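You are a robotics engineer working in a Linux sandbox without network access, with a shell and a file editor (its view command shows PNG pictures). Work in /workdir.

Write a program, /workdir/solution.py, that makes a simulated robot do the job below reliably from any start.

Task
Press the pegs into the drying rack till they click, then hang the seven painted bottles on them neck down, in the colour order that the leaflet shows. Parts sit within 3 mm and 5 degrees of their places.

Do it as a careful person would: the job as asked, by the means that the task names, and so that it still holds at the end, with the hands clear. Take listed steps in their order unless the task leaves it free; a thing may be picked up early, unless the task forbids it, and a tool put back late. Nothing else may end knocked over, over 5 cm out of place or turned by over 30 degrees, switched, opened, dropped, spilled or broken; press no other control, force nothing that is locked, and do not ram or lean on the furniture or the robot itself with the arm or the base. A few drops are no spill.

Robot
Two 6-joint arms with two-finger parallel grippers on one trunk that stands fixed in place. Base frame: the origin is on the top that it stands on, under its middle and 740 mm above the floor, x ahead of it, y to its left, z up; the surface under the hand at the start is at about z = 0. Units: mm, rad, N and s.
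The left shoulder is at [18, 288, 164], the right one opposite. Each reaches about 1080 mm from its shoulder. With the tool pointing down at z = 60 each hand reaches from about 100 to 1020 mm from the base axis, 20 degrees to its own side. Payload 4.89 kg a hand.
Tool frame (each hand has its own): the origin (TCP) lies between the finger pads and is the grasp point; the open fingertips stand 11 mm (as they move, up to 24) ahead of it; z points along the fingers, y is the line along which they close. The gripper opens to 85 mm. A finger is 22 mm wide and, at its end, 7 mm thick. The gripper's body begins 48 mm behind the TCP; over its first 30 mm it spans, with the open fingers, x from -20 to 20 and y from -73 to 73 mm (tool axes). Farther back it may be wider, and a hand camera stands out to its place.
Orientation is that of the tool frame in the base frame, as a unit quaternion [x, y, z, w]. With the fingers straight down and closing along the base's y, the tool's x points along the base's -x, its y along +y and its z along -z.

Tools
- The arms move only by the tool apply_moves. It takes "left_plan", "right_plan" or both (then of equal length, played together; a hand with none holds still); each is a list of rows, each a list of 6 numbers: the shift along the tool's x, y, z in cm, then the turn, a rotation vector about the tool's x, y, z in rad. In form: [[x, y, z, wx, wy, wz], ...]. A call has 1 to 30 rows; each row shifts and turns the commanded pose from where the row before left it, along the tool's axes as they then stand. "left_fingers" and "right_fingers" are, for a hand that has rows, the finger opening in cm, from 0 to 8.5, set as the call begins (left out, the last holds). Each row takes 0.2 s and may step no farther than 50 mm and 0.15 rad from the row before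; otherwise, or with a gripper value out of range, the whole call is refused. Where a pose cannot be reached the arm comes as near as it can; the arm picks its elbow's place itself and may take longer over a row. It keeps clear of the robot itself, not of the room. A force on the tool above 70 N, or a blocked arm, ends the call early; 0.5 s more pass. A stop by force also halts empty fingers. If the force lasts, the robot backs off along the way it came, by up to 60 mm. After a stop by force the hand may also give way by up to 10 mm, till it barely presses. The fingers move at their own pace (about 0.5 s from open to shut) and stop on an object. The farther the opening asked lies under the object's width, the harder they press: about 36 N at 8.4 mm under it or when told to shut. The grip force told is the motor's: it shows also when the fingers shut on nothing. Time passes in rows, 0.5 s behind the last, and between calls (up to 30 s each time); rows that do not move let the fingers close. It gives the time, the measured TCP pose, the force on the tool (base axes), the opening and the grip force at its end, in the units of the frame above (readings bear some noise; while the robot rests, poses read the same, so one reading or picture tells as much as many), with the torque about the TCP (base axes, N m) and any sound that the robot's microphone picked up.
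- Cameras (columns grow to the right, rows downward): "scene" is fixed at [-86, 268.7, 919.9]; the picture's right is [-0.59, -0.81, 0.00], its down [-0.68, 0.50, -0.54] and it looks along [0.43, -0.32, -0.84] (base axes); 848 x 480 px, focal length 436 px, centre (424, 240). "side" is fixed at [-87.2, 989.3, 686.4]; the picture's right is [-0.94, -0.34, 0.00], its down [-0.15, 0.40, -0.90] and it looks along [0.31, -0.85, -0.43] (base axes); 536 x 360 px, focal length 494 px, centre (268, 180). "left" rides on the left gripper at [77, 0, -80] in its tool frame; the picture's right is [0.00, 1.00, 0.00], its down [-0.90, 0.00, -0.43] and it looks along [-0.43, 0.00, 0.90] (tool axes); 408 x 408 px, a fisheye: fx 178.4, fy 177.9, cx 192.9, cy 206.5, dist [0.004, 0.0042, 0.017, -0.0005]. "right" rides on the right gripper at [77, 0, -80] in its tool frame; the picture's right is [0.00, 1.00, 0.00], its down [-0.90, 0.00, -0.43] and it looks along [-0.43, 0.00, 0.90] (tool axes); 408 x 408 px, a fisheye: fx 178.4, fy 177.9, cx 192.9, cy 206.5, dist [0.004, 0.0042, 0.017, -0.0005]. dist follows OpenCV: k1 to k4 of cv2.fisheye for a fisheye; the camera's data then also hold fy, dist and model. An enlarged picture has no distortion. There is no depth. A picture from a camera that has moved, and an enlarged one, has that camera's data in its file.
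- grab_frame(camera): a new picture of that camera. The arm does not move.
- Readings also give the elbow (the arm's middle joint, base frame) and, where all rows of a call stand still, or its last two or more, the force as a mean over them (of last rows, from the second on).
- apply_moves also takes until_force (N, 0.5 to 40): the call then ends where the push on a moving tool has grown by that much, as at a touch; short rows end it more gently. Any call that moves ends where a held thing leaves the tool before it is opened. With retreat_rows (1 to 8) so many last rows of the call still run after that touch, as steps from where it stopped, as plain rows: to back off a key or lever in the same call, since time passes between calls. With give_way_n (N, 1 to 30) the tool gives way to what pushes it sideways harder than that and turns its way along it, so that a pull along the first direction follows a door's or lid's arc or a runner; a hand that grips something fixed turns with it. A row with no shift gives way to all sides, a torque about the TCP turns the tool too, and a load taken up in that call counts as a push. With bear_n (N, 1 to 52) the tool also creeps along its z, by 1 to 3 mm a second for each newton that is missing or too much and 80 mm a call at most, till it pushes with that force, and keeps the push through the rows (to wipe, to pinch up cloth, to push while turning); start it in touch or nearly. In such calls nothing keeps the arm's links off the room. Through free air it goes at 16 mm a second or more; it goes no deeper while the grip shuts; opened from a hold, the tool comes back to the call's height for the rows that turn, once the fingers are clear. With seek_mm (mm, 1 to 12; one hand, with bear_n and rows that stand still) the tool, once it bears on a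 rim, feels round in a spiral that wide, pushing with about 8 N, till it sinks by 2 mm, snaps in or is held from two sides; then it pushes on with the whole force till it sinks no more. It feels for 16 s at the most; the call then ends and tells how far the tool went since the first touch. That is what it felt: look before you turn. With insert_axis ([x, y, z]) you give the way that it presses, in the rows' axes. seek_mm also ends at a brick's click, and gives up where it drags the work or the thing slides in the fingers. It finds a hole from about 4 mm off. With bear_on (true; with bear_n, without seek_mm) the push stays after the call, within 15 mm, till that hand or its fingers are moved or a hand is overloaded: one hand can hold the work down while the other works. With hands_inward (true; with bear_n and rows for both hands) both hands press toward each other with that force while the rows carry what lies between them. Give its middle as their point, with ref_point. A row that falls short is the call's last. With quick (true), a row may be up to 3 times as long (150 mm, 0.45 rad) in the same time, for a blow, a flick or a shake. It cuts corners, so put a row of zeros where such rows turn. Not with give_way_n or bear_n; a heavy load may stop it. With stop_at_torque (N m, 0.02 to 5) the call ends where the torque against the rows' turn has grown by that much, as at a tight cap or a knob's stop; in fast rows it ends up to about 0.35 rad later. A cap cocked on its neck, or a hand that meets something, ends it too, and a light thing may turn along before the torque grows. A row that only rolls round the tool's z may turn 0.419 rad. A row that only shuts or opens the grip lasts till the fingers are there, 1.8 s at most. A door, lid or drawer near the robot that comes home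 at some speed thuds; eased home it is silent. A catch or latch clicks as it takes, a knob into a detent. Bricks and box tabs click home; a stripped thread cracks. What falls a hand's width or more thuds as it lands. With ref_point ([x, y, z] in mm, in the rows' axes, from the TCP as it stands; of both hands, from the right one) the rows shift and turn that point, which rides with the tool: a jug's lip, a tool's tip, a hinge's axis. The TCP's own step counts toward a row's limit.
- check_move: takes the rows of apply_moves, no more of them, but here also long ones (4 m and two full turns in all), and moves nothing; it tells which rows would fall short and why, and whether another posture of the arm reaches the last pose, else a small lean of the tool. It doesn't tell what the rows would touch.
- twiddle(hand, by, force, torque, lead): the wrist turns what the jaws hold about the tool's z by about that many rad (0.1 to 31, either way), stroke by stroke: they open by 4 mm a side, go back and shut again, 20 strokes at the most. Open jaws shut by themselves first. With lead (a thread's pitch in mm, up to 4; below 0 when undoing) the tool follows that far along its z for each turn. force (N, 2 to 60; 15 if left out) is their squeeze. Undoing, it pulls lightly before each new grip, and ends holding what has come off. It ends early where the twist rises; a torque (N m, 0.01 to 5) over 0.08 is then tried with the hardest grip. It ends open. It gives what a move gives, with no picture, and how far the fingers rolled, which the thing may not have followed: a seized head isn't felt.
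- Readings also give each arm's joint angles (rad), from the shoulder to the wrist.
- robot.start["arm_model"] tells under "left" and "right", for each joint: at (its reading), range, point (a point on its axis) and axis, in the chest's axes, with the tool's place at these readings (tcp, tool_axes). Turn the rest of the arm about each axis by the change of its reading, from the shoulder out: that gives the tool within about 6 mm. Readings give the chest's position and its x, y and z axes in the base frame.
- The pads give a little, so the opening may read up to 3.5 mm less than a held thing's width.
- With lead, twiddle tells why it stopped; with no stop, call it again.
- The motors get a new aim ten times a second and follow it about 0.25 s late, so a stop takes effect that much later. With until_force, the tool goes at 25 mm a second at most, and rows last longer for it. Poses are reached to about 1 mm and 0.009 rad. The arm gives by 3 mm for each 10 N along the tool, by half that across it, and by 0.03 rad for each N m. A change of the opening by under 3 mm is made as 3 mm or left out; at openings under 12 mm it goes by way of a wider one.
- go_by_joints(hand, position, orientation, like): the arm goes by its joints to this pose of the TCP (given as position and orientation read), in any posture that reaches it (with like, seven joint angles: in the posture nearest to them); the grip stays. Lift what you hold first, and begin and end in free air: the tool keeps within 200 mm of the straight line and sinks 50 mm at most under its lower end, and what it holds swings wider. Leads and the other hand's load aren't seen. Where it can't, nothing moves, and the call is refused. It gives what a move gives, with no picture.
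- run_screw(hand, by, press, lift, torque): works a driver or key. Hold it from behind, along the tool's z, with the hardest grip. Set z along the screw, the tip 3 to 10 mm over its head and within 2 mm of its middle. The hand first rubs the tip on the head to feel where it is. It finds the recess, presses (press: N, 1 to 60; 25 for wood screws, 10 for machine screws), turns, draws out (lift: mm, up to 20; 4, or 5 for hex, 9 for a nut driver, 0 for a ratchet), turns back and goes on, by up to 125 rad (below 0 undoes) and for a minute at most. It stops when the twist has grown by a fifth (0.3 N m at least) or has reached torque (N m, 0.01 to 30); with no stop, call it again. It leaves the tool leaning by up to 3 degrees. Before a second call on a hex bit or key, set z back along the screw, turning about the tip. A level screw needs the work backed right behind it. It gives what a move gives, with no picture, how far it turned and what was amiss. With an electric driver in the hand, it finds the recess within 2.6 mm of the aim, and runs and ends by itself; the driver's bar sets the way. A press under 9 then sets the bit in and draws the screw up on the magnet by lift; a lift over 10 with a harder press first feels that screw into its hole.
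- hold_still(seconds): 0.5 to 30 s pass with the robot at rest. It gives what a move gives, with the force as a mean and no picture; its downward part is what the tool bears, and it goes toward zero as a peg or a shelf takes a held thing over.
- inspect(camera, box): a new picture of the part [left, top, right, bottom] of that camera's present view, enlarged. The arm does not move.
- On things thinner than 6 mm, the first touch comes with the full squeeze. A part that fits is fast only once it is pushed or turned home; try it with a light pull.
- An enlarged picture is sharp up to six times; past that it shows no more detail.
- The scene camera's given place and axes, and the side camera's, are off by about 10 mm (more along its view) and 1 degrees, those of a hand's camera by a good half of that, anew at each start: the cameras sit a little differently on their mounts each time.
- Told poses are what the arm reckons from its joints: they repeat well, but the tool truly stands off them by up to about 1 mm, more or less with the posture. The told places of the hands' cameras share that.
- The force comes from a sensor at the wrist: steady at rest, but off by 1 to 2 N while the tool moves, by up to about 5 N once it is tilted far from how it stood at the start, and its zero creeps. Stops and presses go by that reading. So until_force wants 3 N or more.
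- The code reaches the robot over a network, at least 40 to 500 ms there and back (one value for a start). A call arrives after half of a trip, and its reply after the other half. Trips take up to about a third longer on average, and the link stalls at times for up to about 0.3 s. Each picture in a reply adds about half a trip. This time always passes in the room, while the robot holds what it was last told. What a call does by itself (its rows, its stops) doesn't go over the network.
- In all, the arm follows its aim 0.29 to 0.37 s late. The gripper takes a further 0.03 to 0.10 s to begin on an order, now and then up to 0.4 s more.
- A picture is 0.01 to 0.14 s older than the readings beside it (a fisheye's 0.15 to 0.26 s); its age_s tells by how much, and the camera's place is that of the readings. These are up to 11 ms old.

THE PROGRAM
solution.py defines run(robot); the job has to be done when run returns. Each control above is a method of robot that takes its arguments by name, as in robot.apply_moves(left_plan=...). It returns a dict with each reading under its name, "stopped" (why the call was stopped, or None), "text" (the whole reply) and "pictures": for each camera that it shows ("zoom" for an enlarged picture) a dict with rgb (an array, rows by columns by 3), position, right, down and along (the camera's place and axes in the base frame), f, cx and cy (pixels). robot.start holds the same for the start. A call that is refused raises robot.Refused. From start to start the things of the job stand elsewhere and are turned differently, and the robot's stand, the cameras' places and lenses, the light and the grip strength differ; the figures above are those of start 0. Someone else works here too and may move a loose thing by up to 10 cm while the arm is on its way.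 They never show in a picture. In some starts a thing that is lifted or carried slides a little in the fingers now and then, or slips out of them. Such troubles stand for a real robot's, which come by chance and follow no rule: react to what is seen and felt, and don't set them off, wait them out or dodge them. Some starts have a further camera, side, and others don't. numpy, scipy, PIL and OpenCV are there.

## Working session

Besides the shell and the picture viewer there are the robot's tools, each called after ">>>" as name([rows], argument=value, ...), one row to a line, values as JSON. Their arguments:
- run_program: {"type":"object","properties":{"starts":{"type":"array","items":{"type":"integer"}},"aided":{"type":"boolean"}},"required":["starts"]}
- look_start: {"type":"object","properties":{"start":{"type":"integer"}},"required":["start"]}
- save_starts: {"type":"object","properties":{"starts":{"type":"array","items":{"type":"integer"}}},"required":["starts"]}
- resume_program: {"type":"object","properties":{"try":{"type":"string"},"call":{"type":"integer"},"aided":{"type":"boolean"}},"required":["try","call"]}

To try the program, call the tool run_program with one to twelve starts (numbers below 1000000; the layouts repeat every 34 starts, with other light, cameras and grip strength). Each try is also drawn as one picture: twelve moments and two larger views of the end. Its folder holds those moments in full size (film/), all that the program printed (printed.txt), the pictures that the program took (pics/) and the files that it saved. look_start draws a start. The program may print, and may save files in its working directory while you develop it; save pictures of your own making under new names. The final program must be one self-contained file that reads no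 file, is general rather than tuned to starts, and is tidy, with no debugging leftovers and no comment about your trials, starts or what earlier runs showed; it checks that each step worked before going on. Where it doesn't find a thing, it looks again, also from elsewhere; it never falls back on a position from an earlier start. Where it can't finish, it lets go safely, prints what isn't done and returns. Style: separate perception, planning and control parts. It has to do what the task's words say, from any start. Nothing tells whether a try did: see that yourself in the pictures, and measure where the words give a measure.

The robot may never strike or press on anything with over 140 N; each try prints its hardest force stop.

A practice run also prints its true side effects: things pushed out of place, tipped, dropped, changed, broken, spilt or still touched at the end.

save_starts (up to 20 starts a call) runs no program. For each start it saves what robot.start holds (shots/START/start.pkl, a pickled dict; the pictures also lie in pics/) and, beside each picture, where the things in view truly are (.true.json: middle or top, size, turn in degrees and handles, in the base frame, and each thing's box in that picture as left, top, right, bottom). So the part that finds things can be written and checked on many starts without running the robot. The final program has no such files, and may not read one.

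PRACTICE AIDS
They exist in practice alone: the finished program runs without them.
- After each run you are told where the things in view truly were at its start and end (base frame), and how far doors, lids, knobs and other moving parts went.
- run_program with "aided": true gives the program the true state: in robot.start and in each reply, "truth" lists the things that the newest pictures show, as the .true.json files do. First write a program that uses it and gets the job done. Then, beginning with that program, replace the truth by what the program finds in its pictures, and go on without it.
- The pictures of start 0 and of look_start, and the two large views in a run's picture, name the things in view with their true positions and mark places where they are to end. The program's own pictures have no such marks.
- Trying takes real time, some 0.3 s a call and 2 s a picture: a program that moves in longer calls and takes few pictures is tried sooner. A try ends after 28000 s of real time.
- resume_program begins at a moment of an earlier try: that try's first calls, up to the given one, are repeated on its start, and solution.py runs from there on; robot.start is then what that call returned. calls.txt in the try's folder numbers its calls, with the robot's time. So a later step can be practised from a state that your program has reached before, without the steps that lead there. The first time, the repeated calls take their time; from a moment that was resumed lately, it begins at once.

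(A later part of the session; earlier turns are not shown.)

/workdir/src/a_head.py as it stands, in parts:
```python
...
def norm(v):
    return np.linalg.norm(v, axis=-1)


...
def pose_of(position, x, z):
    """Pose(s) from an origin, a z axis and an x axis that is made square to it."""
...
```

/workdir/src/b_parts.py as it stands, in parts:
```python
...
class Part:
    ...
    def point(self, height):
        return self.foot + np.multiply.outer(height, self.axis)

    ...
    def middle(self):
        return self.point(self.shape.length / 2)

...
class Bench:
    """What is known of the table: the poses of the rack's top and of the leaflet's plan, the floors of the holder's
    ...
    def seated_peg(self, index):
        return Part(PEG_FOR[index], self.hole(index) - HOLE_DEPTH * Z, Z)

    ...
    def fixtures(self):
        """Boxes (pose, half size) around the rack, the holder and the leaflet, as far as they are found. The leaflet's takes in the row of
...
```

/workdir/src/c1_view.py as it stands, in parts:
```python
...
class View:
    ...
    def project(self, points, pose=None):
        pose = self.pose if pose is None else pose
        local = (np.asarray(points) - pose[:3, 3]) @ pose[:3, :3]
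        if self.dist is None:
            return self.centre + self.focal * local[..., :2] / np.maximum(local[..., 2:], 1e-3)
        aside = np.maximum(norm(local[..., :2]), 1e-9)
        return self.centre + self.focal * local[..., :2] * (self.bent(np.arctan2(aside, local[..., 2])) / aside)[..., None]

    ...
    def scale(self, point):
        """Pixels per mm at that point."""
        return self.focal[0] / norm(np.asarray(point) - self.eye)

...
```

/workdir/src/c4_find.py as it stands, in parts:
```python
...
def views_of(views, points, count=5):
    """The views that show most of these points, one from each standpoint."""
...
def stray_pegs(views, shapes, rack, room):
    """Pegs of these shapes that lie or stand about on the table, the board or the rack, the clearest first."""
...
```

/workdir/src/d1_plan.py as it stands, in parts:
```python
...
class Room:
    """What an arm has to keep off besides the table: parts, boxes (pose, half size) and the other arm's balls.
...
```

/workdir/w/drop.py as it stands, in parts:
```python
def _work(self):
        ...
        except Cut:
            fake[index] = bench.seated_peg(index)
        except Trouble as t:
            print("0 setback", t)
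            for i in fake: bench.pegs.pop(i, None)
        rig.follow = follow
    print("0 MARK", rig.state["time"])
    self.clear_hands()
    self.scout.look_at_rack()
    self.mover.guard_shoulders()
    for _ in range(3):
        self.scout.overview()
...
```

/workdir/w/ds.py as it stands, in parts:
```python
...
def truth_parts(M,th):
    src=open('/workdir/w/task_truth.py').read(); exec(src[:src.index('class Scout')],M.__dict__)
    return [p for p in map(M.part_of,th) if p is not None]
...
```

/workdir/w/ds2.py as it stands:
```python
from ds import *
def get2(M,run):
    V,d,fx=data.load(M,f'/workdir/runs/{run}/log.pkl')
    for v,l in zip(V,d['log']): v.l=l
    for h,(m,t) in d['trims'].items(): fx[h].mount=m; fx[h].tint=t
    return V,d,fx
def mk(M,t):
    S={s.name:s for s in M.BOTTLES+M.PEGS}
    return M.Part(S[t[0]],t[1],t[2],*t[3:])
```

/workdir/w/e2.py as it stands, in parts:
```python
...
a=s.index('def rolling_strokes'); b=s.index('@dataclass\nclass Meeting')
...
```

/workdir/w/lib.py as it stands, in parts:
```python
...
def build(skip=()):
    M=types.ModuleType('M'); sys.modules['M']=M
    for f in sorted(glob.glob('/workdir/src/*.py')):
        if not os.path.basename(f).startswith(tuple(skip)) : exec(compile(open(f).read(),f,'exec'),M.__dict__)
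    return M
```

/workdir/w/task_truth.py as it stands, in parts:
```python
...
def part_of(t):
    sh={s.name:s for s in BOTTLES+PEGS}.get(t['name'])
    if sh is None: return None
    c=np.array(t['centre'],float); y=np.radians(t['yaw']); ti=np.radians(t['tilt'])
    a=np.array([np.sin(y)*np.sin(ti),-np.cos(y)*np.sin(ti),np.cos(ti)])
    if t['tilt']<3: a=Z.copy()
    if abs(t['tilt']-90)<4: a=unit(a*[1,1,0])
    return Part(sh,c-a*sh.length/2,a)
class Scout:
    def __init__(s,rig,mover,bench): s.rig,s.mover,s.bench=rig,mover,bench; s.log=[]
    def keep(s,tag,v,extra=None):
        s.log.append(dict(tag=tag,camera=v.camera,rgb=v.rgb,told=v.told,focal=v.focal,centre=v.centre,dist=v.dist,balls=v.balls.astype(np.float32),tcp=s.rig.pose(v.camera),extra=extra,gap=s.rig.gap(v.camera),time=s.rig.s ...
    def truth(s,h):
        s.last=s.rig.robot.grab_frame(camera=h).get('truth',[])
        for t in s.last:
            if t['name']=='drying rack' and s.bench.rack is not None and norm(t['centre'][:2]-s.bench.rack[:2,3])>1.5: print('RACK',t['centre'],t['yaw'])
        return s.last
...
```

>>> run_program(starts=[2072,2041,2043,2046,2049,2051,2054,2056,2059,2063,2066,2070], aided=true)

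```text
start 2072: the program ran to its end; ended at 554 s after 322 calls; force stops 0; side effects: none; picture: runs/025_start2072/film.png
truly, at the start (base frame, mm): mini bottle middle [137.0, -81.0, 20.0], turned -88.0 degrees; mini bottle middle [282.0, -65.0, 59.0], turned 85.0 degrees; mini bottle middle [495.0, 141.0, 50.0], turned 0.0 degrees; mini bottle middle [288.0, -171.0, 59.0], turned 7.0 degrees; cordial bottle middle [534.0, -27.0, 65.0], turned 19.0 degrees; cordial bottle middle [364.0, 69.0, 74.0], turned -67.0 degrees; cordial bottle middle [380.0, -145.0, 74.0], turned 30.0 degrees; short peg middle [446.0, 104.0, 80.0], turned -88.0 degrees; short peg middle [449.0, 20.0, 80.0], turned -88.0 degrees; short peg middle [451.0, -22.0, 80.0], turned -88.0 degrees; short peg middle [455.0, -148.0, 80.0], turned -88.0 degrees; long peg middle [447.0, 62.0, 95.0], turned -88.0 degrees; long peg middle [452.0, -64.0, 95.0], turned -88.0 degrees; long peg middle [454.0, -106.0, 95.0], turned -88.0 degrees; drying rack leaflet middle [624.0, 265.0, 133.0], turned -90.0 degrees; fingertip dauber middle [432.0, 475.0, 50.0], turned -90.0 degrees
truly, at the end (base frame, mm): mini bottle middle [137.0, -81.0, 20.0], turned -88.0 degrees; mini bottle middle [281.0, -66.0, 59.0], turned 85.0 degrees; mini bottle middle [495.0, 141.0, 50.0], turned 0.0 degrees; mini bottle middle [288.0, -172.0, 59.0], turned 7.0 degrees; cordial bottle middle [534.0, -27.0, 65.0], turned 19.0 degrees; cordial bottle middle [362.0, 69.0, 74.0], turned -66.0 degrees; cordial bottle middle [379.0, -145.0, 74.0], turned 30.0 degrees; short peg middle [430.0, 264.0, 5.0], turned 71.0 degrees; short peg middle [374.0, 318.0, 25.0], turned 99.0 degrees; short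 peg middle [267.0, 346.0, 33.0], turned -154.0 degrees; short peg middle [405.0, 54.0, 14.0], turned 15.0 degrees; long peg middle [317.0, 314.0, 90.0], turned -57.0 degrees; long peg middle [316.0, 385.0, 90.0], turned -29.0 degrees; long peg middle [316.0, 245.0, 90.0], turned -58.0 degrees; bottle board middle [339.0, -26.0, 22.0], turned -87.0 degrees
Not done: the short peg for place 4 is not pressed home; the short peg for place 5 is not pressed home; the short peg for place 6 is not pressed home; the short
END 552

start 2041: the program ran to its end; ended at 401 s after 291 calls; force stops 0; side effects: none; picture: runs/025_start2041/film.png
truly, at the start (base frame, mm): mini bottle middle [235.0, -170.0, 59.0], turned 1.0 degrees; mini bottle middle [310.0, -140.0, 59.0], turned 130.0 degrees; mini bottle middle [149.0, 96.0, 20.0], turned 91.0 degrees; mini bottle middle [234.0, -75.0, 59.0], turned 65.0 degrees; cordial bottle middle [527.0, -118.0, 65.0], turned 14.0 degrees; cordial bottle middle [299.0, 81.0, 74.0], turned 177.0 degrees; cordial bottle middle [475.0, -255.0, 65.0], turned -100.0 degrees; short peg middle [460.0, 101.0, 80.0], turned -90.0 degrees; short peg middle [460.0, 17.0, 80.0], turned -90.0 degrees; short peg middle [460.0, -25.0, 80.0], turned -90.0 degrees; short peg middle [460.0, -151.0, 80.0], turned -90.0 degrees; long peg middle [460.0, 59.0, 95.0], turned -90.0 degrees; long peg middle [460.0, -67.0, 95.0], turned -90.0 degrees; long peg middle [460.0, -109.0, 95.0], turned -90.0 degrees; drying rack leaflet middle [607.0, 157.0, 133.0], turned -90.0 degrees; bottle board middle [350.0, -25.0, 22.0], turned -90.0 degrees
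truly, at the end (base frame, mm): mini bottle middle [235.0, -170.0, 59.0], turned 1.0 degrees; mini bottle middle [310.0, -140.0, 59.0], turned 130.0 degrees; mini bottle middle [149.0, 96.0, 20.0], turned 91.0 degrees; mini bottle middle [234.0, -75.0, 59.0], turned 65.0 degrees; cordial bottle middle [527.0, -118.0, 65.0], turned 14.0 degrees; cordial bottle middle [300.0, 81.0, 74.0], turned 177.0 degrees; cordial bottle middle [475.0, -255.0, 65.0], turned -100.0 degrees; short peg middle [407.0, 258.0, 5.0], turned 129.0 degrees; short peg middle [366.0, 170.0, 10.0], turned -49.0 degrees; short peg middle [462.0, 153.0, 11.0], turned -129.0 degrees; short peg middle [460.0, -151.0, 80.0], turned -90.0 degrees; long peg middle [316.0, 385.0, 90.0], turned -44.0 degrees; long peg middle [315.0, 315.0, 90.0], turned -46.0 degrees; long peg middle [413.0, 114.0, 92.0], turned -76.0 degrees; bottle board middle [350.0, -25.0, 22.0], turned -90.0 degrees; drying rack leaflet middle [607.0, 157.0, 133.0], turned -90.0 degrees
Not done: the long peg for place 3 is not pressed home; the short peg for place 4 is not pressed home; the short peg for place 5 is not pressed home; the short 
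END 400

start 2043: the program ran to its end; ended at 401 s after 254 calls; force stops 0; side effects: none; picture: runs/025_start2043/film.png
truly, at the start (base frame, mm): mini bottle middle [212.0, 156.0, 59.0], turned -122.0 degrees; mini bottle middle [234.0, -75.0, 59.0], turned -159.0 degrees; mini bottle middle [214.0, 91.0, 59.0], turned 173.0 degrees; mini bottle middle [382.0, 224.0, 59.0], turned 85.0 degrees; cordial bottle middle [328.0, 74.0, 74.0], turned -179.0 degrees; cordial bottle middle [283.0, 189.0, 74.0], turned -85.0 degrees; cordial bottle middle [350.0, -136.0, 65.0], turned 115.0 degrees; short peg middle [460.0, 201.0, 80.0], turned -90.0 degrees; short peg middle [460.0, 117.0, 80.0], turned -90.0 degrees; short peg middle [460.0, 75.0, 80.0], turned -90.0 degrees; short peg middle [460.0, -51.0, 80.0], turned -90.0 degrees; long peg middle [460.0, 159.0, 95.0], turned -90.0 degrees; long peg middle [460.0, 33.0, 95.0], turned -90.0 degrees; long peg middle [460.0, -9.0, 95.0], turned -90.0 degrees; drying rack leaflet middle [612.0, 344.0, 133.0], turned -89.0 degrees; fingertip dauber middle [432.0, 575.0, 50.0], turned -90.0 degrees
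truly, at the end (base frame, mm): mini bottle middle [212.0, 156.0, 59.0], turned -122.0 degrees; mini bottle middle [234.0, -75.0, 59.0], turned -160.0 degrees; mini bottle middle [214.0, 91.0, 59.0], turned 173.0 degrees; mini bottle middle [382.0, 224.0, 59.0], turned 85.0 degrees; cordial bottle middle [328.0, 74.0, 74.0], turned -179.0 degrees; cordial bottle middle [283.0, 189.0, 74.0], turned -85.0 degrees; cordial bottle middle [350.0, -136.0, 65.0], turned 115.0 degrees; short peg middle [460.0, 201.0, 80.0], turned -90.0 degrees; short peg middle [460.0, 117.0, 80.0], turned -90.0 degrees; short peg middle [460.0, 75.0, 80.0], turned -90.0 degrees; short peg middle [460.0, -51.0, 80.0], turned -90.0 degrees; long peg middle [316.0, 485.0, 90.0], turned -29.0 degrees; long peg middle [509.0, 239.0, 55.0], turned -74.0 degrees; long peg middle [455.0, 128.0, 127.0], turned -78.0 degrees; bottle board middle [350.0, 75.0, 22.0], turned -90.0 degrees
Not done: the long peg for place 2 is not pressed home; the long peg for place 3 is not pressed home; the short peg for place 4 is not pressed home; the short p
END 398

start 2046: the program ran to its end; ended at 395 s after 308 calls; force stops 0; side effects: none; picture: runs/025_start2046/film.png
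truly, at the start (base frame, mm): mini bottle middle [263.0, -178.0, 59.0], turned -95.0 degrees; mini bottle middle [136.0, -105.0, 20.0], turned 88.0 degrees; mini bottle middle [371.0, 110.0, 20.0], turned 180.0 degrees; mini bottle middle [283.0, -113.0, 59.0], turned -50.0 degrees; cordial bottle middle [388.0, -349.0, 65.0], turned -41.0 degrees; cordial bottle middle [383.0, 12.0, 74.0], turned 144.0 degrees; cordial bottle middle [382.0, -219.0, 74.0], turned 25.0 degrees; short peg middle [460.0, 1.0, 80.0], turned -90.0 degrees; short peg middle [460.0, -83.0, 80.0], turned -90.0 degrees; short peg middle [460.0, -125.0, 80.0], turned -90.0 degrees; short peg middle [460.0, -251.0, 80.0], turned -90.0 degrees; long peg middle [460.0, -41.0, 95.0], turned -90.0 degrees; long peg middle [460.0, -167.0, 95.0], turned -90.0 degrees; long peg middle [460.0, -209.0, 95.0], turned -90.0 degrees; drying rack leaflet middle [625.0, 51.0, 133.0], turned -92.0 degrees; fingertip dauber middle [431.0, 375.0, 50.0], turned -90.0 degrees
truly, at the end (base frame, mm): mini bottle middle [264.0, -178.0, 59.0], turned -95.0 degrees; mini bottle middle [136.0, -105.0, 20.0], turned 88.0 degrees; mini bottle middle [372.0, 110.0, 19.0], turned -179.0 degrees; mini bottle middle [284.0, -113.0, 59.0], turned -49.0 degrees; cordial bottle middle [388.0, -349.0, 65.0], turned -41.0 degrees; cordial bottle middle [383.0, 13.0, 74.0], turned 144.0 degrees; cordial bottle middle [383.0, -218.0, 74.0], turned 25.0 degrees; short peg middle [458.0, 129.0, 5.0], turned 96.0 degrees; short peg middle [325.0, 81.0, 40.0], turned -79.0 degrees; short peg middle [436.0, -76.0, 77.0], turned -76.0 degrees; short peg middle [565.0, -181.0, 5.0], turned -90.0 degrees; long peg middle [316.0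, 285.0, 90.0], turned -60.0 degrees; long peg middle [316.0, 215.0, 90.0], turned -44.0 degrees; long peg middle [316.0, 145.0, 90.0], turned -44.0 degrees; bottle board middle [351.0, -124.0, 22.0], turned -90.0 degrees
Not done: the short peg for place 4 is not pressed home; the short peg for place 5 is not pressed home; the short peg for place 6 is not pressed home; the short
END 395

start 2049: the program ran to its end; ended at 361 s after 270 calls; force stops 0; side effects: none; picture: runs/025_start2049/film.png
truly, at the start (base frame, mm): mini bottle middle [250.0, -66.0, 59.0], turned -90.0 degrees; mini bottle middle [277.0, -165.0, 59.0], turned 101.0 degrees; mini bottle middle [211.0, 90.0, 59.0], turned -40.0 degrees; mini bottle middle [259.0, -1.0, 59.0], turned -147.0 degrees; cordial bottle middle [373.0, -258.0, 65.0], turned 171.0 degrees; cordial bottle middle [352.0, 36.0, 74.0], turned -132.0 degrees; cordial bottle middle [533.0, -224.0, 65.0], turned 62.0 degrees; short peg middle [460.0, 101.0, 80.0], turned -90.0 degrees; short peg middle [460.0, 17.0, 80.0], turned -90.0 degrees; short peg middle [460.0, -25.0, 80.0], turned -90.0 degrees; short peg middle [460.0, -151.0, 80.0], turned -90.0 degrees; long peg middle [460.0, 59.0, 95.0], turned -90.0 degrees; long peg middle [460.0, -67.0, 95.0], turned -90.0 degrees; long peg middle [460.0, -109.0, 95.0], turned -90.0 degrees; drying rack leaflet middle [611.0, 246.0, 133.0], turned -91.0 degrees; bottle board middle [350.0, -25.0, 22.0], turned -90.0 degrees
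truly, at the end (base frame, mm): mini bottle middle [250.0, -66.0, 59.0], turned -90.0 degrees; mini bottle middle [277.0, -165.0, 59.0], turned 101.0 degrees; mini bottle middle [211.0, 90.0, 59.0], turned -40.0 degrees; mini bottle middle [259.0, -1.0, 59.0], turned -147.0 degrees; cordial bottle middle [373.0, -258.0, 65.0], turned 171.0 degrees; cordial bottle middle [352.0, 36.0, 74.0], turned -132.0 degrees; cordial bottle middle [533.0, -224.0, 65.0], turned 62.0 degrees; short peg middle [435.0, 420.0, 5.0], turned -133.0 degrees; short peg middle [460.0, 17.0, 80.0], turned -90.0 degrees; short peg middle [340.0, 140.0, 68.0], turned -64.0 degrees; short peg middle [460.0, -151.0, 80.0], turned -90.0 degrees; long peg middle [315.0, 386.0, 90.0], turned -46.0 degrees; long peg middle [468.0, 186.0, 5.0], turned 29.0 degrees; long peg middle [401.0, 200.0, 10.0], turned 168.0 degrees; bottle board middle [350.0, -25.0, 22.0], turned -90.0 degrees
Not done: the long peg for place 2 is not pressed home; the long peg for place 3 is not pressed home; the short peg for place 4 is not pressed home; the short p
END 359

start 2051: the program ran to its end; ended at 482 s after 322 calls; force stops 0; side effects: none; picture: runs/025_start2051/film.png
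truly, at the start (base frame, mm): mini bottle middle [290.0, -191.0, 59.0], turned 82.0 degrees; mini bottle middle [288.0, -260.0, 59.0], turned 178.0 degrees; mini bottle middle [212.0, -1.0, 59.0], turned 116.0 degrees; mini bottle middle [331.0, -33.0, 59.0], turned 176.0 degrees; cordial bottle middle [420.0, -376.0, 65.0], turned -116.0 degrees; cordial bottle middle [216.0, -160.0, 74.0], turned -78.0 degrees; cordial bottle middle [527.0, -320.0, 65.0], turned -74.0 degrees; short peg middle [460.0, 1.0, 80.0], turned -90.0 degrees; short peg middle [460.0, -83.0, 80.0], turned -90.0 degrees; short peg middle [460.0, -125.0, 80.0], turned -90.0 degrees; short peg middle [460.0, -251.0, 80.0], turned -90.0 degrees; long peg middle [460.0, -41.0, 95.0], turned -90.0 degrees; long peg middle [460.0, -167.0, 95.0], turned -90.0 degrees; long peg middle [460.0, -209.0, 95.0], turned -90.0 degrees; drying rack leaflet middle [615.0, 162.0, 133.0], turned -92.0 degrees; bottle board middle [350.0, -125.0, 22.0], turned -90.0 degrees
truly, at the end (base frame, mm): mini bottle middle [288.0, -192.0, 59.0], turned 82.0 degrees; mini bottle middle [286.0, -260.0, 59.0], turned 178.0 degrees; mini bottle middle [211.0, -1.0, 59.0], turned 116.0 degrees; mini bottle middle [330.0, -34.0, 59.0], turned 175.0 degrees; cordial bottle middle [420.0, -376.0, 65.0], turned -116.0 degrees; cordial bottle middle [214.0, -160.0, 74.0], turned -78.0 degrees; cordial bottle middle [527.0, -320.0, 65.0], turned -74.0 degrees; short peg middle [304.0, 102.0, 33.0], turned 135.0 degrees; short peg middle [346.0, 51.0, 30.0], turned 144.0 degrees; short peg middle [370.0, 9.0, 77.0], turned -68.0 degrees; short peg middle [673.0, -324.0, -690.0], turned 173.0 degrees; long peg middle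 [316.0, 285.0, 90.0], turned -60.0 degrees; long peg middle [316.0, 215.0, 90.0], turned -41.0 degrees; long peg middle [316.0, 145.0, 90.0], turned -45.0 degrees; bottle board middle [348.0, -126.0, 22.0], turned -90.0 degrees
Not done: the short peg for place 4 is not pressed home; the short peg for place 5 is not pressed home; the short peg for place 6 is not pressed home; the short
END 481

start 2054: the program ran to its end; ended at 396 s after 293 calls; force stops 0; side effects: none; picture: runs/025_start2054/film.png
truly, at the start (base frame, mm): mini bottle middle [316.0, -636.0, 59.0], turned 125.0 degrees; mini bottle middle [226.0, -628.0, 59.0], turned 2.0 degrees; mini bottle middle [239.0, -407.0, 59.0], turned -135.0 degrees; mini bottle middle [389.0, -453.0, 59.0], turned -102.0 degrees; cordial bottle middle [360.0, -750.0, 65.0], turned 149.0 degrees; cordial bottle middle [314.0, -397.0, 74.0], turned -90.0 degrees; cordial bottle middle [391.0, -638.0, 74.0], turned -74.0 degrees; short peg middle [460.0, -399.0, 80.0], turned -90.0 degrees; short peg middle [460.0, -483.0, 80.0], turned -90.0 degrees; short peg middle [460.0, -525.0, 80.0], turned -90.0 degrees; short peg middle [460.0, -651.0, 80.0], turned -90.0 degrees; long peg middle [460.0, -441.0, 95.0], turned -90.0 degrees; long peg middle [460.0, -567.0, 95.0], turned -90.0 degrees; long peg middle [460.0, -609.0, 95.0], turned -90.0 degrees; fingertip dauber middle [432.0, -25.0, 50.0], turned -90.0 degrees; drying rack middle [280.0, -185.0, 14.0], turned -90.0 degrees
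truly, at the end (base frame, mm): mini bottle middle [316.0, -636.0, 59.0], turned 125.0 degrees; mini bottle middle [226.0, -628.0, 59.0], turned 2.0 degrees; mini bottle middle [239.0, -407.0, 59.0], turned -135.0 degrees; mini bottle middle [389.0, -453.0, 59.0], turned -102.0 degrees; cordial bottle middle [360.0, -750.0, 65.0], turned 149.0 degrees; cordial bottle middle [314.0, -397.0, 74.0], turned -90.0 degrees; cordial bottle middle [391.0, -638.0, 74.0], turned -74.0 degrees; short peg middle [413.0, -158.0, 5.0], turned 37.0 degrees; short peg middle [375.0, -328.0, 5.0], turned -62.0 degrees; short peg middle [440.0, -268.0, 5.0], turned -89.0 degrees; short peg middle [460.0, -651.0, 80.0], turned -90.0 degrees; long peg middle [316.0, -115.0, 90.0], turned -30.0 degrees; long peg middle [316.0, -185.0, 90.0], turned -30.0 degrees; long peg middle [354.0, -415.0, 14.0], turned -65.0 degrees; bottle board middle [350.0, -525.0, 22.0], turned -90.0 degrees; fingertip dauber middle [432.0, -25.0, 50.0], turned -90.0 degrees
Not done: the long peg for place 3 is not pressed home; the short peg for place 4 is not pressed home; the short peg for place 5 is not pressed home; the short 
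END 395

start 2056: the program ran to its end; ended at 295 s after 262 calls; force stops 0; side effects: none; picture: runs/025_start2056/film.png
truly, at the start (base frame, mm): mini bottle middle [225.0, -126.0, 59.0], turned -114.0 degrees; mini bottle middle [291.0, -259.0, 59.0], turned 149.0 degrees; mini bottle middle [239.0, -49.0, 59.0], turned -167.0 degrees; mini bottle middle [384.0, -61.0, 59.0], turned 49.0 degrees; cordial bottle middle [365.0, -207.0, 74.0], turned -63.0 degrees; cordial bottle middle [409.0, 21.0, 74.0], turned 171.0 degrees; cordial bottle middle [350.0, -125.0, 74.0], turned -90.0 degrees; short peg middle [460.0, 1.0, 80.0], turned -90.0 degrees; short peg middle [460.0, -83.0, 80.0], turned -90.0 degrees; short peg middle [460.0, -125.0, 80.0], turned -90.0 degrees; short peg middle [460.0, -251.0, 80.0], turned -90.0 degrees; long peg middle [460.0, -41.0, 95.0], turned -90.0 degrees; long peg middle [460.0, -167.0, 95.0], turned -90.0 degrees; long peg middle [460.0, -209.0, 95.0], turned -90.0 degrees; drying rack leaflet middle [621.0, 156.0, 133.0], turned -91.0 degrees; bottle board middle [350.0, -125.0, 22.0], turned -90.0 degrees
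truly, at the end (base frame, mm): mini bottle middle [225.0, -126.0, 59.0], turned -114.0 degrees; mini bottle middle [291.0, -259.0, 59.0], turned 150.0 degrees; mini bottle middle [239.0, -49.0, 59.0], turned -167.0 degrees; mini bottle middle [384.0, -61.0, 59.0], turned 49.0 degrees; cordial bottle middle [365.0, -207.0, 74.0], turned -63.0 degrees; cordial bottle middle [409.0, 21.0, 74.0], turned 171.0 degrees; cordial bottle middle [350.0, -125.0, 74.0], turned -90.0 degrees; short peg middle [419.0, 77.0, 68.0], turned -89.0 degrees; short peg middle [353.0, -8.0, 14.0], turned -95.0 degrees; short peg middle [460.0, -126.0, 80.0], turned -90.0 degrees; short peg middle [460.0, -251.0, 80.0], turned -90.0 degrees; long peg middle [316.0, 285.0, 90.0], turned -59.0 degrees; long peg middle [462.0, -113.0, 125.0], turned -86.0 degrees; long peg middle [429.0, -76.0, 44.0], turned -82.0 degrees; bottle board middle [350.0, -125.0, 22.0], turned -90.0 degrees
Not done: the long peg for place 2 is not pressed home; the long peg for place 3 is not pressed home; the short peg for place 4 is not pressed home; the short p
END 295

start 2059: the program ran to its end; ended at 402 s after 317 calls; force stops 0; side effects: none; picture: runs/025_start2059/film.png
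truly, at the start (base frame, mm): mini bottle middle [250.0, -66.0, 59.0], turned -90.0 degrees; mini bottle middle [142.0, -270.0, 20.0], turned -89.0 degrees; mini bottle middle [217.0, 101.0, 59.0], turned -53.0 degrees; mini bottle middle [280.0, 19.0, 59.0], turned -176.0 degrees; cordial bottle middle [396.0, -132.0, 74.0], turned -169.0 degrees; cordial bottle middle [407.0, 58.0, 74.0], turned 120.0 degrees; cordial bottle middle [460.0, -238.0, 65.0], turned -114.0 degrees; short peg middle [460.0, 101.0, 80.0], turned -90.0 degrees; short peg middle [460.0, 17.0, 80.0], turned -90.0 degrees; short peg middle [460.0, -25.0, 80.0], turned -90.0 degrees; short peg middle [460.0, -151.0, 80.0], turned -90.0 degrees; long peg middle [460.0, 59.0, 95.0], turned -90.0 degrees; long peg middle [460.0, -67.0, 95.0], turned -90.0 degrees; long peg middle [460.0, -109.0, 95.0], turned -90.0 degrees; drying rack leaflet middle [605.0, 150.0, 133.0], turned -90.0 degrees; fingertip dauber middle [432.0, 475.0, 50.0], turned -90.0 degrees
truly, at the end (base frame, mm): mini bottle middle [250.0, -66.0, 59.0], turned -90.0 degrees; mini bottle middle [142.0, -270.0, 20.0], turned -89.0 degrees; mini bottle middle [217.0, 101.0, 59.0], turned -53.0 degrees; mini bottle middle [280.0, 19.0, 59.0], turned -176.0 degrees; cordial bottle middle [396.0, -132.0, 74.0], turned -169.0 degrees; cordial bottle middle [407.0, 58.0, 74.0], turned 120.0 degrees; cordial bottle middle [460.0, -238.0, 65.0], turned -114.0 degrees; short peg middle [287.0, 157.0, 5.0], turned 90.0 degrees; short peg middle [466.0, 375.0, 5.0], turned -144.0 degrees; short peg middle [496.0, 215.0, 5.0], turned -3.0 degrees; short peg middle [357.0, 171.0, 68.0], turned -69.0 degrees; long peg middle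 [316.0, 385.0, 90.0], turned -44.0 degrees; long peg middle [316.0, 315.0, 90.0], turned -47.0 degrees; long peg middle [316.0, 245.0, 90.0], turned -60.0 degrees; bottle board middle [350.0, -25.0, 22.0], turned -90.0 degrees
Not done: the short peg for place 4 is not pressed home; the short peg for place 5 is not pressed home; the short peg for place 6 is not pressed home; the short
END 401

start 2063: the program ran to its end; ended at 473 s after 311 calls; force stops 0; side effects: none; picture: runs/025_start2063/film.png
truly, at the start (base frame, mm): mini bottle middle [276.0, -571.0, 59.0], turned -45.0 degrees; mini bottle middle [233.0, -680.0, 59.0], turned -80.0 degrees; mini bottle middle [229.0, -384.0, 59.0], turned 30.0 degrees; mini bottle middle [241.0, -463.0, 59.0], turned 12.0 degrees; cordial bottle middle [524.0, -710.0, 65.0], turned 40.0 degrees; cordial bottle middle [363.0, -394.0, 74.0], turned -134.0 degrees; cordial bottle middle [344.0, -679.0, 74.0], turned 130.0 degrees; short peg middle [460.0, -399.0, 80.0], turned -90.0 degrees; short peg middle [460.0, -483.0, 80.0], turned -90.0 degrees; short peg middle [460.0, -525.0, 80.0], turned -90.0 degrees; short peg middle [460.0, -651.0, 80.0], turned -90.0 degrees; long peg middle [460.0, -441.0, 95.0], turned -90.0 degrees; long peg middle [460.0, -567.0, 95.0], turned -90.0 degrees; long peg middle [460.0, -609.0, 95.0], turned -90.0 degrees; fingertip dauber middle [432.0, -25.0, 50.0], turned -90.0 degrees; drying rack leaflet middle [631.0, -257.0, 133.0], turned -91.0 degrees
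truly, at the end (base frame, mm): mini bottle middle [278.0, -571.0, 59.0], turned -45.0 degrees; mini bottle middle [235.0, -680.0, 59.0], turned -80.0 degrees; mini bottle middle [231.0, -385.0, 59.0], turned 30.0 degrees; mini bottle middle [243.0, -463.0, 59.0], turned 12.0 degrees; cordial bottle middle [524.0, -710.0, 65.0], turned 40.0 degrees; cordial bottle middle [365.0, -394.0, 74.0], turned -133.0 degrees; cordial bottle middle [346.0, -679.0, 74.0], turned 130.0 degrees; short peg middle [460.0, -113.0, 5.0], turned -160.0 degrees; short peg middle [430.0, -299.0, 5.0], turned -134.0 degrees; short peg middle [-43.0, -266.0, 5.0], turned -162.0 degrees; short peg middle [390.0, -416.0, 77.0], turned -76.0 degrees; long peg middle [316.0, -185.0, 90.0], turned -45.0 degrees; long peg middle [317.0, -256.0, 90.0], turned -47.0 degrees; long peg middle [316.0, -115.0, 90.0], turned -17.0 degrees; bottle board middle [352.0, -525.0, 22.0], turned -90.0 degrees; fingertip dauber middle [432.0, -25.0, 50.0], turned -90.0 degrees
Not done: the short peg for place 4 is not pressed home; the short peg for place 5 is not pressed home; the short peg for place 6 is not pressed home; the short
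END 471

start 2066: the program ran to its end; ended at 390 s after 261 calls; force stops 1, the hardest at 70 N; side effects: none; picture: runs/025_start2066/film.png
truly, at the start (base frame, mm): mini bottle middle [287.0, -249.0, 59.0], turned -89.0 degrees; mini bottle middle [397.0, -80.0, 59.0], turned -152.0 degrees; mini bottle middle [253.0, -74.0, 59.0], turned 71.0 degrees; mini bottle middle [318.0, -315.0, 59.0], turned 151.0 degrees; cordial bottle middle [337.0, -440.0, 65.0], turned -119.0 degrees; cordial bottle middle [257.0, -157.0, 74.0], turned -165.0 degrees; cordial bottle middle [370.0, -238.0, 74.0], turned 8.0 degrees; short peg middle [460.0, -99.0, 80.0], turned -90.0 degrees; short peg middle [460.0, -183.0, 80.0], turned -90.0 degrees; short peg middle [460.0, -225.0, 80.0], turned -90.0 degrees; short peg middle [460.0, -351.0, 80.0], turned -90.0 degrees; long peg middle [460.0, -141.0, 95.0], turned -90.0 degrees; long peg middle [460.0, -267.0, 95.0], turned -90.0 degrees; long peg middle [460.0, -309.0, 95.0], turned -90.0 degrees; drying rack leaflet middle [622.0, 22.0, 133.0], turned -91.0 degrees; bottle board middle [350.0, -225.0, 22.0], turned -90.0 degrees
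truly, at the end (base frame, mm): mini bottle middle [287.0, -249.0, 59.0], turned -89.0 degrees; mini bottle middle [397.0, -80.0, 59.0], turned -152.0 degrees; mini bottle middle [253.0, -74.0, 59.0], turned 71.0 degrees; mini bottle middle [318.0, -315.0, 59.0], turned 151.0 degrees; cordial bottle middle [337.0, -440.0, 65.0], turned -119.0 degrees; cordial bottle middle [257.0, -157.0, 74.0], turned -165.0 degrees; cordial bottle middle [370.0, -238.0, 74.0], turned 8.0 degrees; short peg middle [248.0, 123.0, 33.0], turned -60.0 degrees; short peg middle [277.0, 165.0, 40.0], turned 32.0 degrees; short peg middle [460.0, -225.0, 80.0], turned -90.0 degrees; short peg middle [460.0, -351.0, 80.0], turned -90.0 degrees; long peg middle [316.0, 186.0, 90.0], turned -60.0 degrees; long peg middle [356.0, -164.0, 14.0], turned -146.0 degrees; long peg middle [456.0, -173.0, 49.0], turned -88.0 degrees; bottle board middle [350.0, -225.0, 22.0], turned -90.0 degrees; drying rack middle [280.0, 115.0, 14.0], turned -90.0 degrees
Not done: the long peg for place 2 is not pressed home; the long peg for place 3 is not pressed home; the short peg for place 4 is not pressed home; the short p
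END 387

start 2070: the program ran to its end; ended at 307 s after 263 calls; force stops 0; side effects: none; picture: runs/025_start2070/film.png
truly, at the start (base frame, mm): mini bottle middle [200.0, -416.0, 59.0], turned -90.0 degrees; mini bottle middle [237.0, -525.0, 59.0], turned -161.0 degrees; mini bottle middle [170.0, -267.0, 59.0], turned -89.0 degrees; mini bottle middle [200.0, -334.0, 59.0], turned -90.0 degrees; cordial bottle middle [358.0, -498.0, 74.0], turned -42.0 degrees; cordial bottle middle [273.0, -244.0, 74.0], turned 51.0 degrees; cordial bottle middle [485.0, -467.0, 65.0], turned 38.0 degrees; short peg middle [410.0, -249.0, 80.0], turned -90.0 degrees; short peg middle [410.0, -333.0, 80.0], turned -90.0 degrees; short peg middle [410.0, -375.0, 80.0], turned -90.0 degrees; short peg middle [410.0, -501.0, 80.0], turned -90.0 degrees; long peg middle [410.0, -291.0, 95.0], turned -90.0 degrees; long peg middle [410.0, -417.0, 95.0], turned -90.0 degrees; long peg middle [410.0, -459.0, 95.0], turned -90.0 degrees; drying rack leaflet middle [580.0, -148.0, 133.0], turned -91.0 degrees; bottle board middle [300.0, -375.0, 22.0], turned -90.0 degrees
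truly, at the end (base frame, mm): mini bottle middle [200.0, -416.0, 59.0], turned -90.0 degrees; mini bottle middle [237.0, -525.0, 59.0], turned -161.0 degrees; mini bottle middle [169.0, -267.0, 59.0], turned -89.0 degrees; mini bottle middle [200.0, -334.0, 59.0], turned -90.0 degrees; cordial bottle middle [358.0, -498.0, 74.0], turned -42.0 degrees; cordial bottle middle [272.0, -244.0, 74.0], turned 51.0 degrees; cordial bottle middle [485.0, -467.0, 65.0], turned 38.0 degrees; short peg middle [427.0, -1.0, 5.0], turned 57.0 degrees; short peg middle [379.0, -41.0, 10.0], turned -45.0 degrees; short peg middle [410.0, -374.0, 80.0], turned -90.0 degrees; short peg middle [410.0, -500.0, 80.0], turned -90.0 degrees; long peg middle [266.0, 35.0, 90.0], turned -45.0 degrees; long peg middle [333.0, -258.0, 14.0], turned 147.0 degrees; long peg middle [328.0, -336.0, 33.0], turned -48.0 degrees; drying rack leaflet middle [580.0, -148.0, 133.0], turned -91.0 degrees; bottle board middle [300.0, -375.0, 22.0], turned -90.0 degrees
Not done: the long peg for place 2 is not pressed home; the long peg for place 3 is not pressed home; the short peg for place 4 is not pressed home; the short p
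END 307
```

```bash
cd /workdir; cp w/solution_022.py solution.py; cat src/*.py | diff - w/solution_022.py; ls runs | tail -14; grep -h "setback\|Traceback\|Error\|Stopping" runs/025_*/out.txt | sort | uniq -c
```

```text
1834c1834
<         """Park an arm if it stands in the way of these balls. Tells False if it finds no way to do so."""
---
>         """Park an arm if it stands in the way of these balls."""
1837c1837
<             return True
---
>             return
1841,1842c1841,1843
<         return any(travel(rig.joints(hand), q) < 10 or self.travel(hand, q)
<                    for q in places[np.argsort(travel(rig.joints(hand), places) - worth)])
---
>         for q in places[np.argsort(travel(rig.joints(hand), places) - worth)]:
>             if travel(rig.joints(hand), q) < 10 or self.travel(hand, q):
>                 return
1845,1846c1846
<         """Go to a posture. The other arm also makes way for the later postures, in which the hand may get that load;
<         where this arm hems it in, this one steps aside first."""
---
>         """Go to a posture. The other arm also makes way for the later postures, in which the hand may get that load."""
1852,1854c1852
<             if not self.make_way(other, np.r_[passed, working], anyway) and anyway:
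<                 self.make_way(hand, rig.balls(other), True)
<                 self.make_way(other, np.r_[passed, working], True)
---
>             self.make_way(other, np.r_[passed, working], anyway)
023_start2072
024_start2064
025_start2041
025_start2043
025_start2046
025_start2049
025_start2051
025_start2054
025_start2056
025_start2059
025_start2063
025_start2066
025_start2070
025_start2072
      2 0 setback the left hand missed the short peg: stopped in row 9 (left hand): the force on the tool changed by as much as was asked; the commanded pose now lies on the row's line, as far along as the tool got
```

```bash
cd /workdir/w; cat > drops.py <<'EOF'
from ds2 import *
STARTS=[2072,2041,2043,2046,2049,2051,2054,2056,2059,2063,2066,2070]
def case(M,s):
    run=f'025_start{s}'; V,d,fx=get2(M,run)
    mark=float([l for l in open(f'/workdir/runs/{run}/out.txt') if 'MARK' in l][0].split()[-1])
    after=[v for v in V if v.l['time']>mark]; before=[v for v in V if v.l['time']<mark and v.tag=='tile']
    tiles=[v for v in after if v.tag=='tile']; n=len(tiles)//3; sets=[tiles[:n],tiles[n:2*n],tiles[2*n:]]
    th=[]
    for v in after[::-1]:
        for t in v.l['truth'] or []:
            if not any(t['name']==u['name'] and np.linalg.norm(np.subtract(t['centre'],u['centre']))<10 for u in th): th.append(t)
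    src=open('/workdir/w/task_truth.py').read(); exec(src[:src.index('class Scout')],M.__dict__)
    P=[(M.part_of(t),t) for t in th if 'peg' in t['name']]
    B=M.Bench(rack=d['rack'],plan=d['plan'],slots=d['slots'],order=d['order']); strays=[]; inholder=[]
    for p,t in P:
        i=[i for i in range(7) if M.norm(B.seated_peg(i).middle-p.middle)<8 and not p.lying]
        if i: B.pegs[i[0]]=B.seated_peg(i[0])
        elif M.norm(B.slots-p.foot).min()<8 and p.axis[2]>0.99: inholder.append(p)
        else: p.t=t; strays.append(p)
    bottles=[M.part_of(t) for t in th if 'bottle' in t['name'] and M.part_of(t)]
    feet=[(M.pose_of([18,y,0],M.X,M.Z),np.array([60,60,200])) for y in (288,-288)]
    room=M.Room(inholder+B.mounted,B.fixtures()+feet)
    return dict(sets=sets,rackviews=[v for v in after if v.tag=='look_at_rack'],before=before,B=B,strays=strays,room=room,bottles=bottles,inholder=inholder)
def same(M,a,b): return a.shape is b.shape and M.norm(a.middle-b.middle)<12 and abs(a.axis@b.axis)>0.98
EOF
cat > q54.py <<'EOF'
from drops import *
import sys
M=build()
for s in map(int,sys.argv[1:]):
    c=case(M,s); res=[]; ghosts=[]; t=time.time()
    for views in c['sets']:
        f=M.stray_pegs(views,M.Counter(p.shape for p in c['strays']),c['B'].rack,c['room'])
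        res.append(f); ghosts.append([(k,p.middle.round().tolist()) for k,p in enumerate(f) if not any(same(M,p,q) for q in c['strays'])])
    print(s,round(time.time()-t),'ghosts',ghosts)
    for p in c['strays']:
        print('   ',p.shape.name,p.middle.round(),'tilt',p.t['tilt'],'yaw',p.t['yaw'],[next((k for k,q in enumerate(f) if same(M,p,q)),'-') for f in res],flush=True)
EOF
export OMP_NUM_THREADS=1 OPENBLAS_NUM_THREADS=1; (python q54.py 2072 2041 2043 2046 2049 2051 > o1.txt 2>&1 & python q54.py 2054 2056 2059 2063 2066 2070 > o2.txt 2>&1; wait); cat o1.txt o2.txt
```

```text
2072 32 ghosts [[(1, [303.0, 244.0, 127.0])], [], [(2, [282.0, -196.0, 8.0])]]
    short peg [430. 264.   5.] tilt 90 yaw 71.0 ['-', '-', '-']
    short peg [374. 318.  25.] tilt 72 yaw 99.0 ['-', '-', '-']
    short peg [267. 346.  33.] tilt 90 yaw -154.0 [0, 0, 0]
    short peg [405.  54.  14.] tilt 90 yaw 15.0 ['-', '-', 1]
2041 52 ghosts [[], [(0, [320.0, 378.0, 123.0]), (2, [413.0, 113.0, 107.0]), (3, [419.0, 267.0, 7.0]), (4, [368.0, -195.0, 1.0])], []]
    short peg [407. 258.   5.] tilt 90 yaw 129.0 ['-', '-', '-']
    short peg [366. 170.  10.] tilt 86 yaw -49.0 ['-', '-', '-']
    short peg [462. 153.  11.] tilt 85 yaw -129.0 ['-', 1, 1]
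    long peg [413. 114.  92.] tilt 0 yaw -76.0 [0, '-', 0]
2043 35 ghosts [[], [], [(0, [529.0, 236.0, 92.0])]]
    long peg [509. 239.  55.] tilt 51 yaw -74.0 ['-', '-', '-']
    long peg [455. 128. 127.] tilt 0 yaw -78.0 [0, 0, '-']
2046 32 ghosts [[(0, [324.0, 775.0, 8.0]), (1, [239.0, 773.0, 9.0]), (2, [325.0, 80.0, 42.0]), (5, [400.0, 538.0, 11.0])], [(0, [326.0, 80.0, 39.0]), (2, [549.0, 507.0, 12.0])], [(0, [327.0, 80.0, 43.0])]]
    short peg [458. 129.   5.] tilt 90 yaw 96.0 [4, 1, '-']
    short peg [325.  81.  40.] tilt 84 yaw -79.0 ['-', '-', '-']
    short peg [436. -76.  77.] tilt 0 yaw -76.0 ['-', '-', '-']
    short peg [ 565. -181.    5.] tilt 90 yaw -90.0 [3, '-', '-']
2049 44 ghosts [[(0, [463.0, 198.0, 5.0]), (1, [399.0, 215.0, 10.0]), (2, [400.0, 644.0, 13.0]), (3, [388.0, -193.0, 6.0])], [], []]
    short peg [435. 420.   5.] tilt 90 yaw -133.0 ['-', '-', '-']
    short peg [340. 140.  68.] tilt 0 yaw -64.0 ['-', 1, '-']
    long peg [468. 186.   5.] tilt 90 yaw 29.0 ['-', 0, 0]
    long peg [401. 200.  10.] tilt 93 yaw 168.0 ['-', '-', '-']
2051 32 ghosts [[(0, [235.0, 773.0, 10.0]), (3, [345.0, 53.0, 29.0]), (4, [300.0, 601.0, 11.0])], [(1, [344.0, 50.0, 37.0])], []]
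    short peg [304. 102.  33.] tilt 90 yaw 135.0 [2, '-', 0]
    short peg [346.  51.  30.] tilt 104 yaw 144.0 ['-', '-', '-']
    short peg [370.   9.  77.] tilt 0 yaw -68.0 [1, 0, '-']
    short peg [ 673. -324. -690.] tilt 90 yaw 173.0 ['-', '-', '-']
2054 54 ghosts [[(1, [422.0, -171.0, 5.0])], [(0, [464.0, -663.0, 65.0])], [(2, [367.0, -408.0, 16.0])]]
    short peg [ 413. -158.    5.] tilt 90 yaw 37.0 ['-', '-', 0]
    short peg [ 375. -328.    5.] tilt 90 yaw -62.0 ['-', '-', '-']
    short peg [ 440. -268.    5.] tilt 90 yaw -89.0 [0, 1, 1]
    long peg [ 354. -415.   14.] tilt 90 yaw -65.0 ['-', '-', '-']
2056 49 ghosts [[(0, [236.0, 773.0, 8.0]), (1, [322.0, 774.0, 8.0]), (4, [302.0, 599.0, 11.0])], [(0, [419.0, 76.0, 51.0])], [(1, [419.0, 77.0, 51.0])]]
    short peg [419.  77.  68.] tilt 0 yaw -89.0 [2, '-', '-']
    short peg [353.  -8.  14.] tilt 90 yaw -95.0 [3, '-', 0]
    long peg [ 462. -113.  125.] tilt 14 yaw -86.0 ['-', '-', '-']
    long peg [429. -76.  44.] tilt 112 yaw -82.0 ['-', '-', '-']
2059 33 ghosts [[(2, [333.0, -193.0, 13.0]), (4, [303.0, 700.0, 12.0])], [], [(0, [335.0, 580.0, 73.0])]]
    short peg [287. 157.   5.] tilt 90 yaw 90.0 [0, 0, '-']
    short peg [466. 375.   5.] tilt 90 yaw -144.0 ['-', 2, '-']
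    short peg [496. 215.   5.] tilt 90 yaw -3.0 [3, '-', '-']
    short peg [357. 171.  68.] tilt 1 yaw -69.0 [1, 1, '-']
2063 40 ghosts [[(1, [274.0, 539.0, 3.0])], [], []]
    short peg [ 460. -113.    5.] tilt 90 yaw -160.0 [0, 0, 0]
    short peg [ 430. -299.    5.] tilt 90 yaw -134.0 ['-', 1, 1]
    short peg [ -43. -266.    5.] tilt 90 yaw -162.0 ['-', '-', '-']
    short peg [ 390. -416.   77.] tilt 1 yaw -76.0 ['-', '-', '-']
2066 48 ghosts [[(1, [397.0, 434.0, 16.0])], [(1, [302.0, 503.0, 8.0])], []]
    short peg [248. 123.  33.] tilt 90 yaw -60.0 ['-', 0, 0]
    short peg [277. 165.  40.] tilt 97 yaw 32.0 [0, '-', '-']
    long peg [ 356. -164.   14.] tilt 90 yaw -146.0 ['-', '-', 1]
    long peg [ 456. -173.   49.] tilt 90 yaw -88.0 ['-', '-', '-']
2070 50 ghosts [[(1, [347.0, 287.0, 19.0])], [(1, [412.0, -509.0, 53.0]), (3, [331.0, -334.0, 23.0])], [(2, [330.0, -336.0, 15.0])]]
    short peg [427.  -1.   5.] tilt 90 yaw 57.0 [0, '-', 1]
    short peg [379. -41.  10.] tilt 86 yaw -45.0 [2, 2, '-']
    long peg [ 333. -258.   14.] tilt 90 yaw 147.0 ['-', 0, 0]
    long peg [ 328. -336.   33.] tilt 104 yaw -48.0 ['-', '-', '-']
```

```bash
cd /workdir/w; cat > q55.py <<'EOF'
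from drops import *
M=build(); crops=[]
for s in STARTS:
    c=case(M,s)
    for p in c['strays']:
        if p.middle[2]<0: continue
        vs=M.views_of(c['sets'][0]+c['sets'][1],p.point(np.linspace(0,p.shape.length,5)))
        if not vs: continue
        v=vs[0]; x,y=v.project(p.middle); r=int(105*v.scale(p.middle))
        im=cv2.getRectSubPix(v.rgb[...,::-1].copy(),(2*r,2*r),(float(x),float(y))); im=cv2.resize(im,(220,220),interpolation=cv2.INTER_CUBIC)
        cv2.putText(im,f'{s} {p.shape.name[0]} {v.scale(p.middle):.1f}',(2,12),0,0.42,(0,0,255),1); crops.append(im)
while len(crops)%9: crops.append(crops[0]*0)
cv2.imwrite('o.png',np.vstack([np.hstack(crops[i:i+9]) for i in range(0,len(crops),9)])); print(v.rgb.shape)
EOF
python q55.py
```

```text
(408, 408, 3)
```

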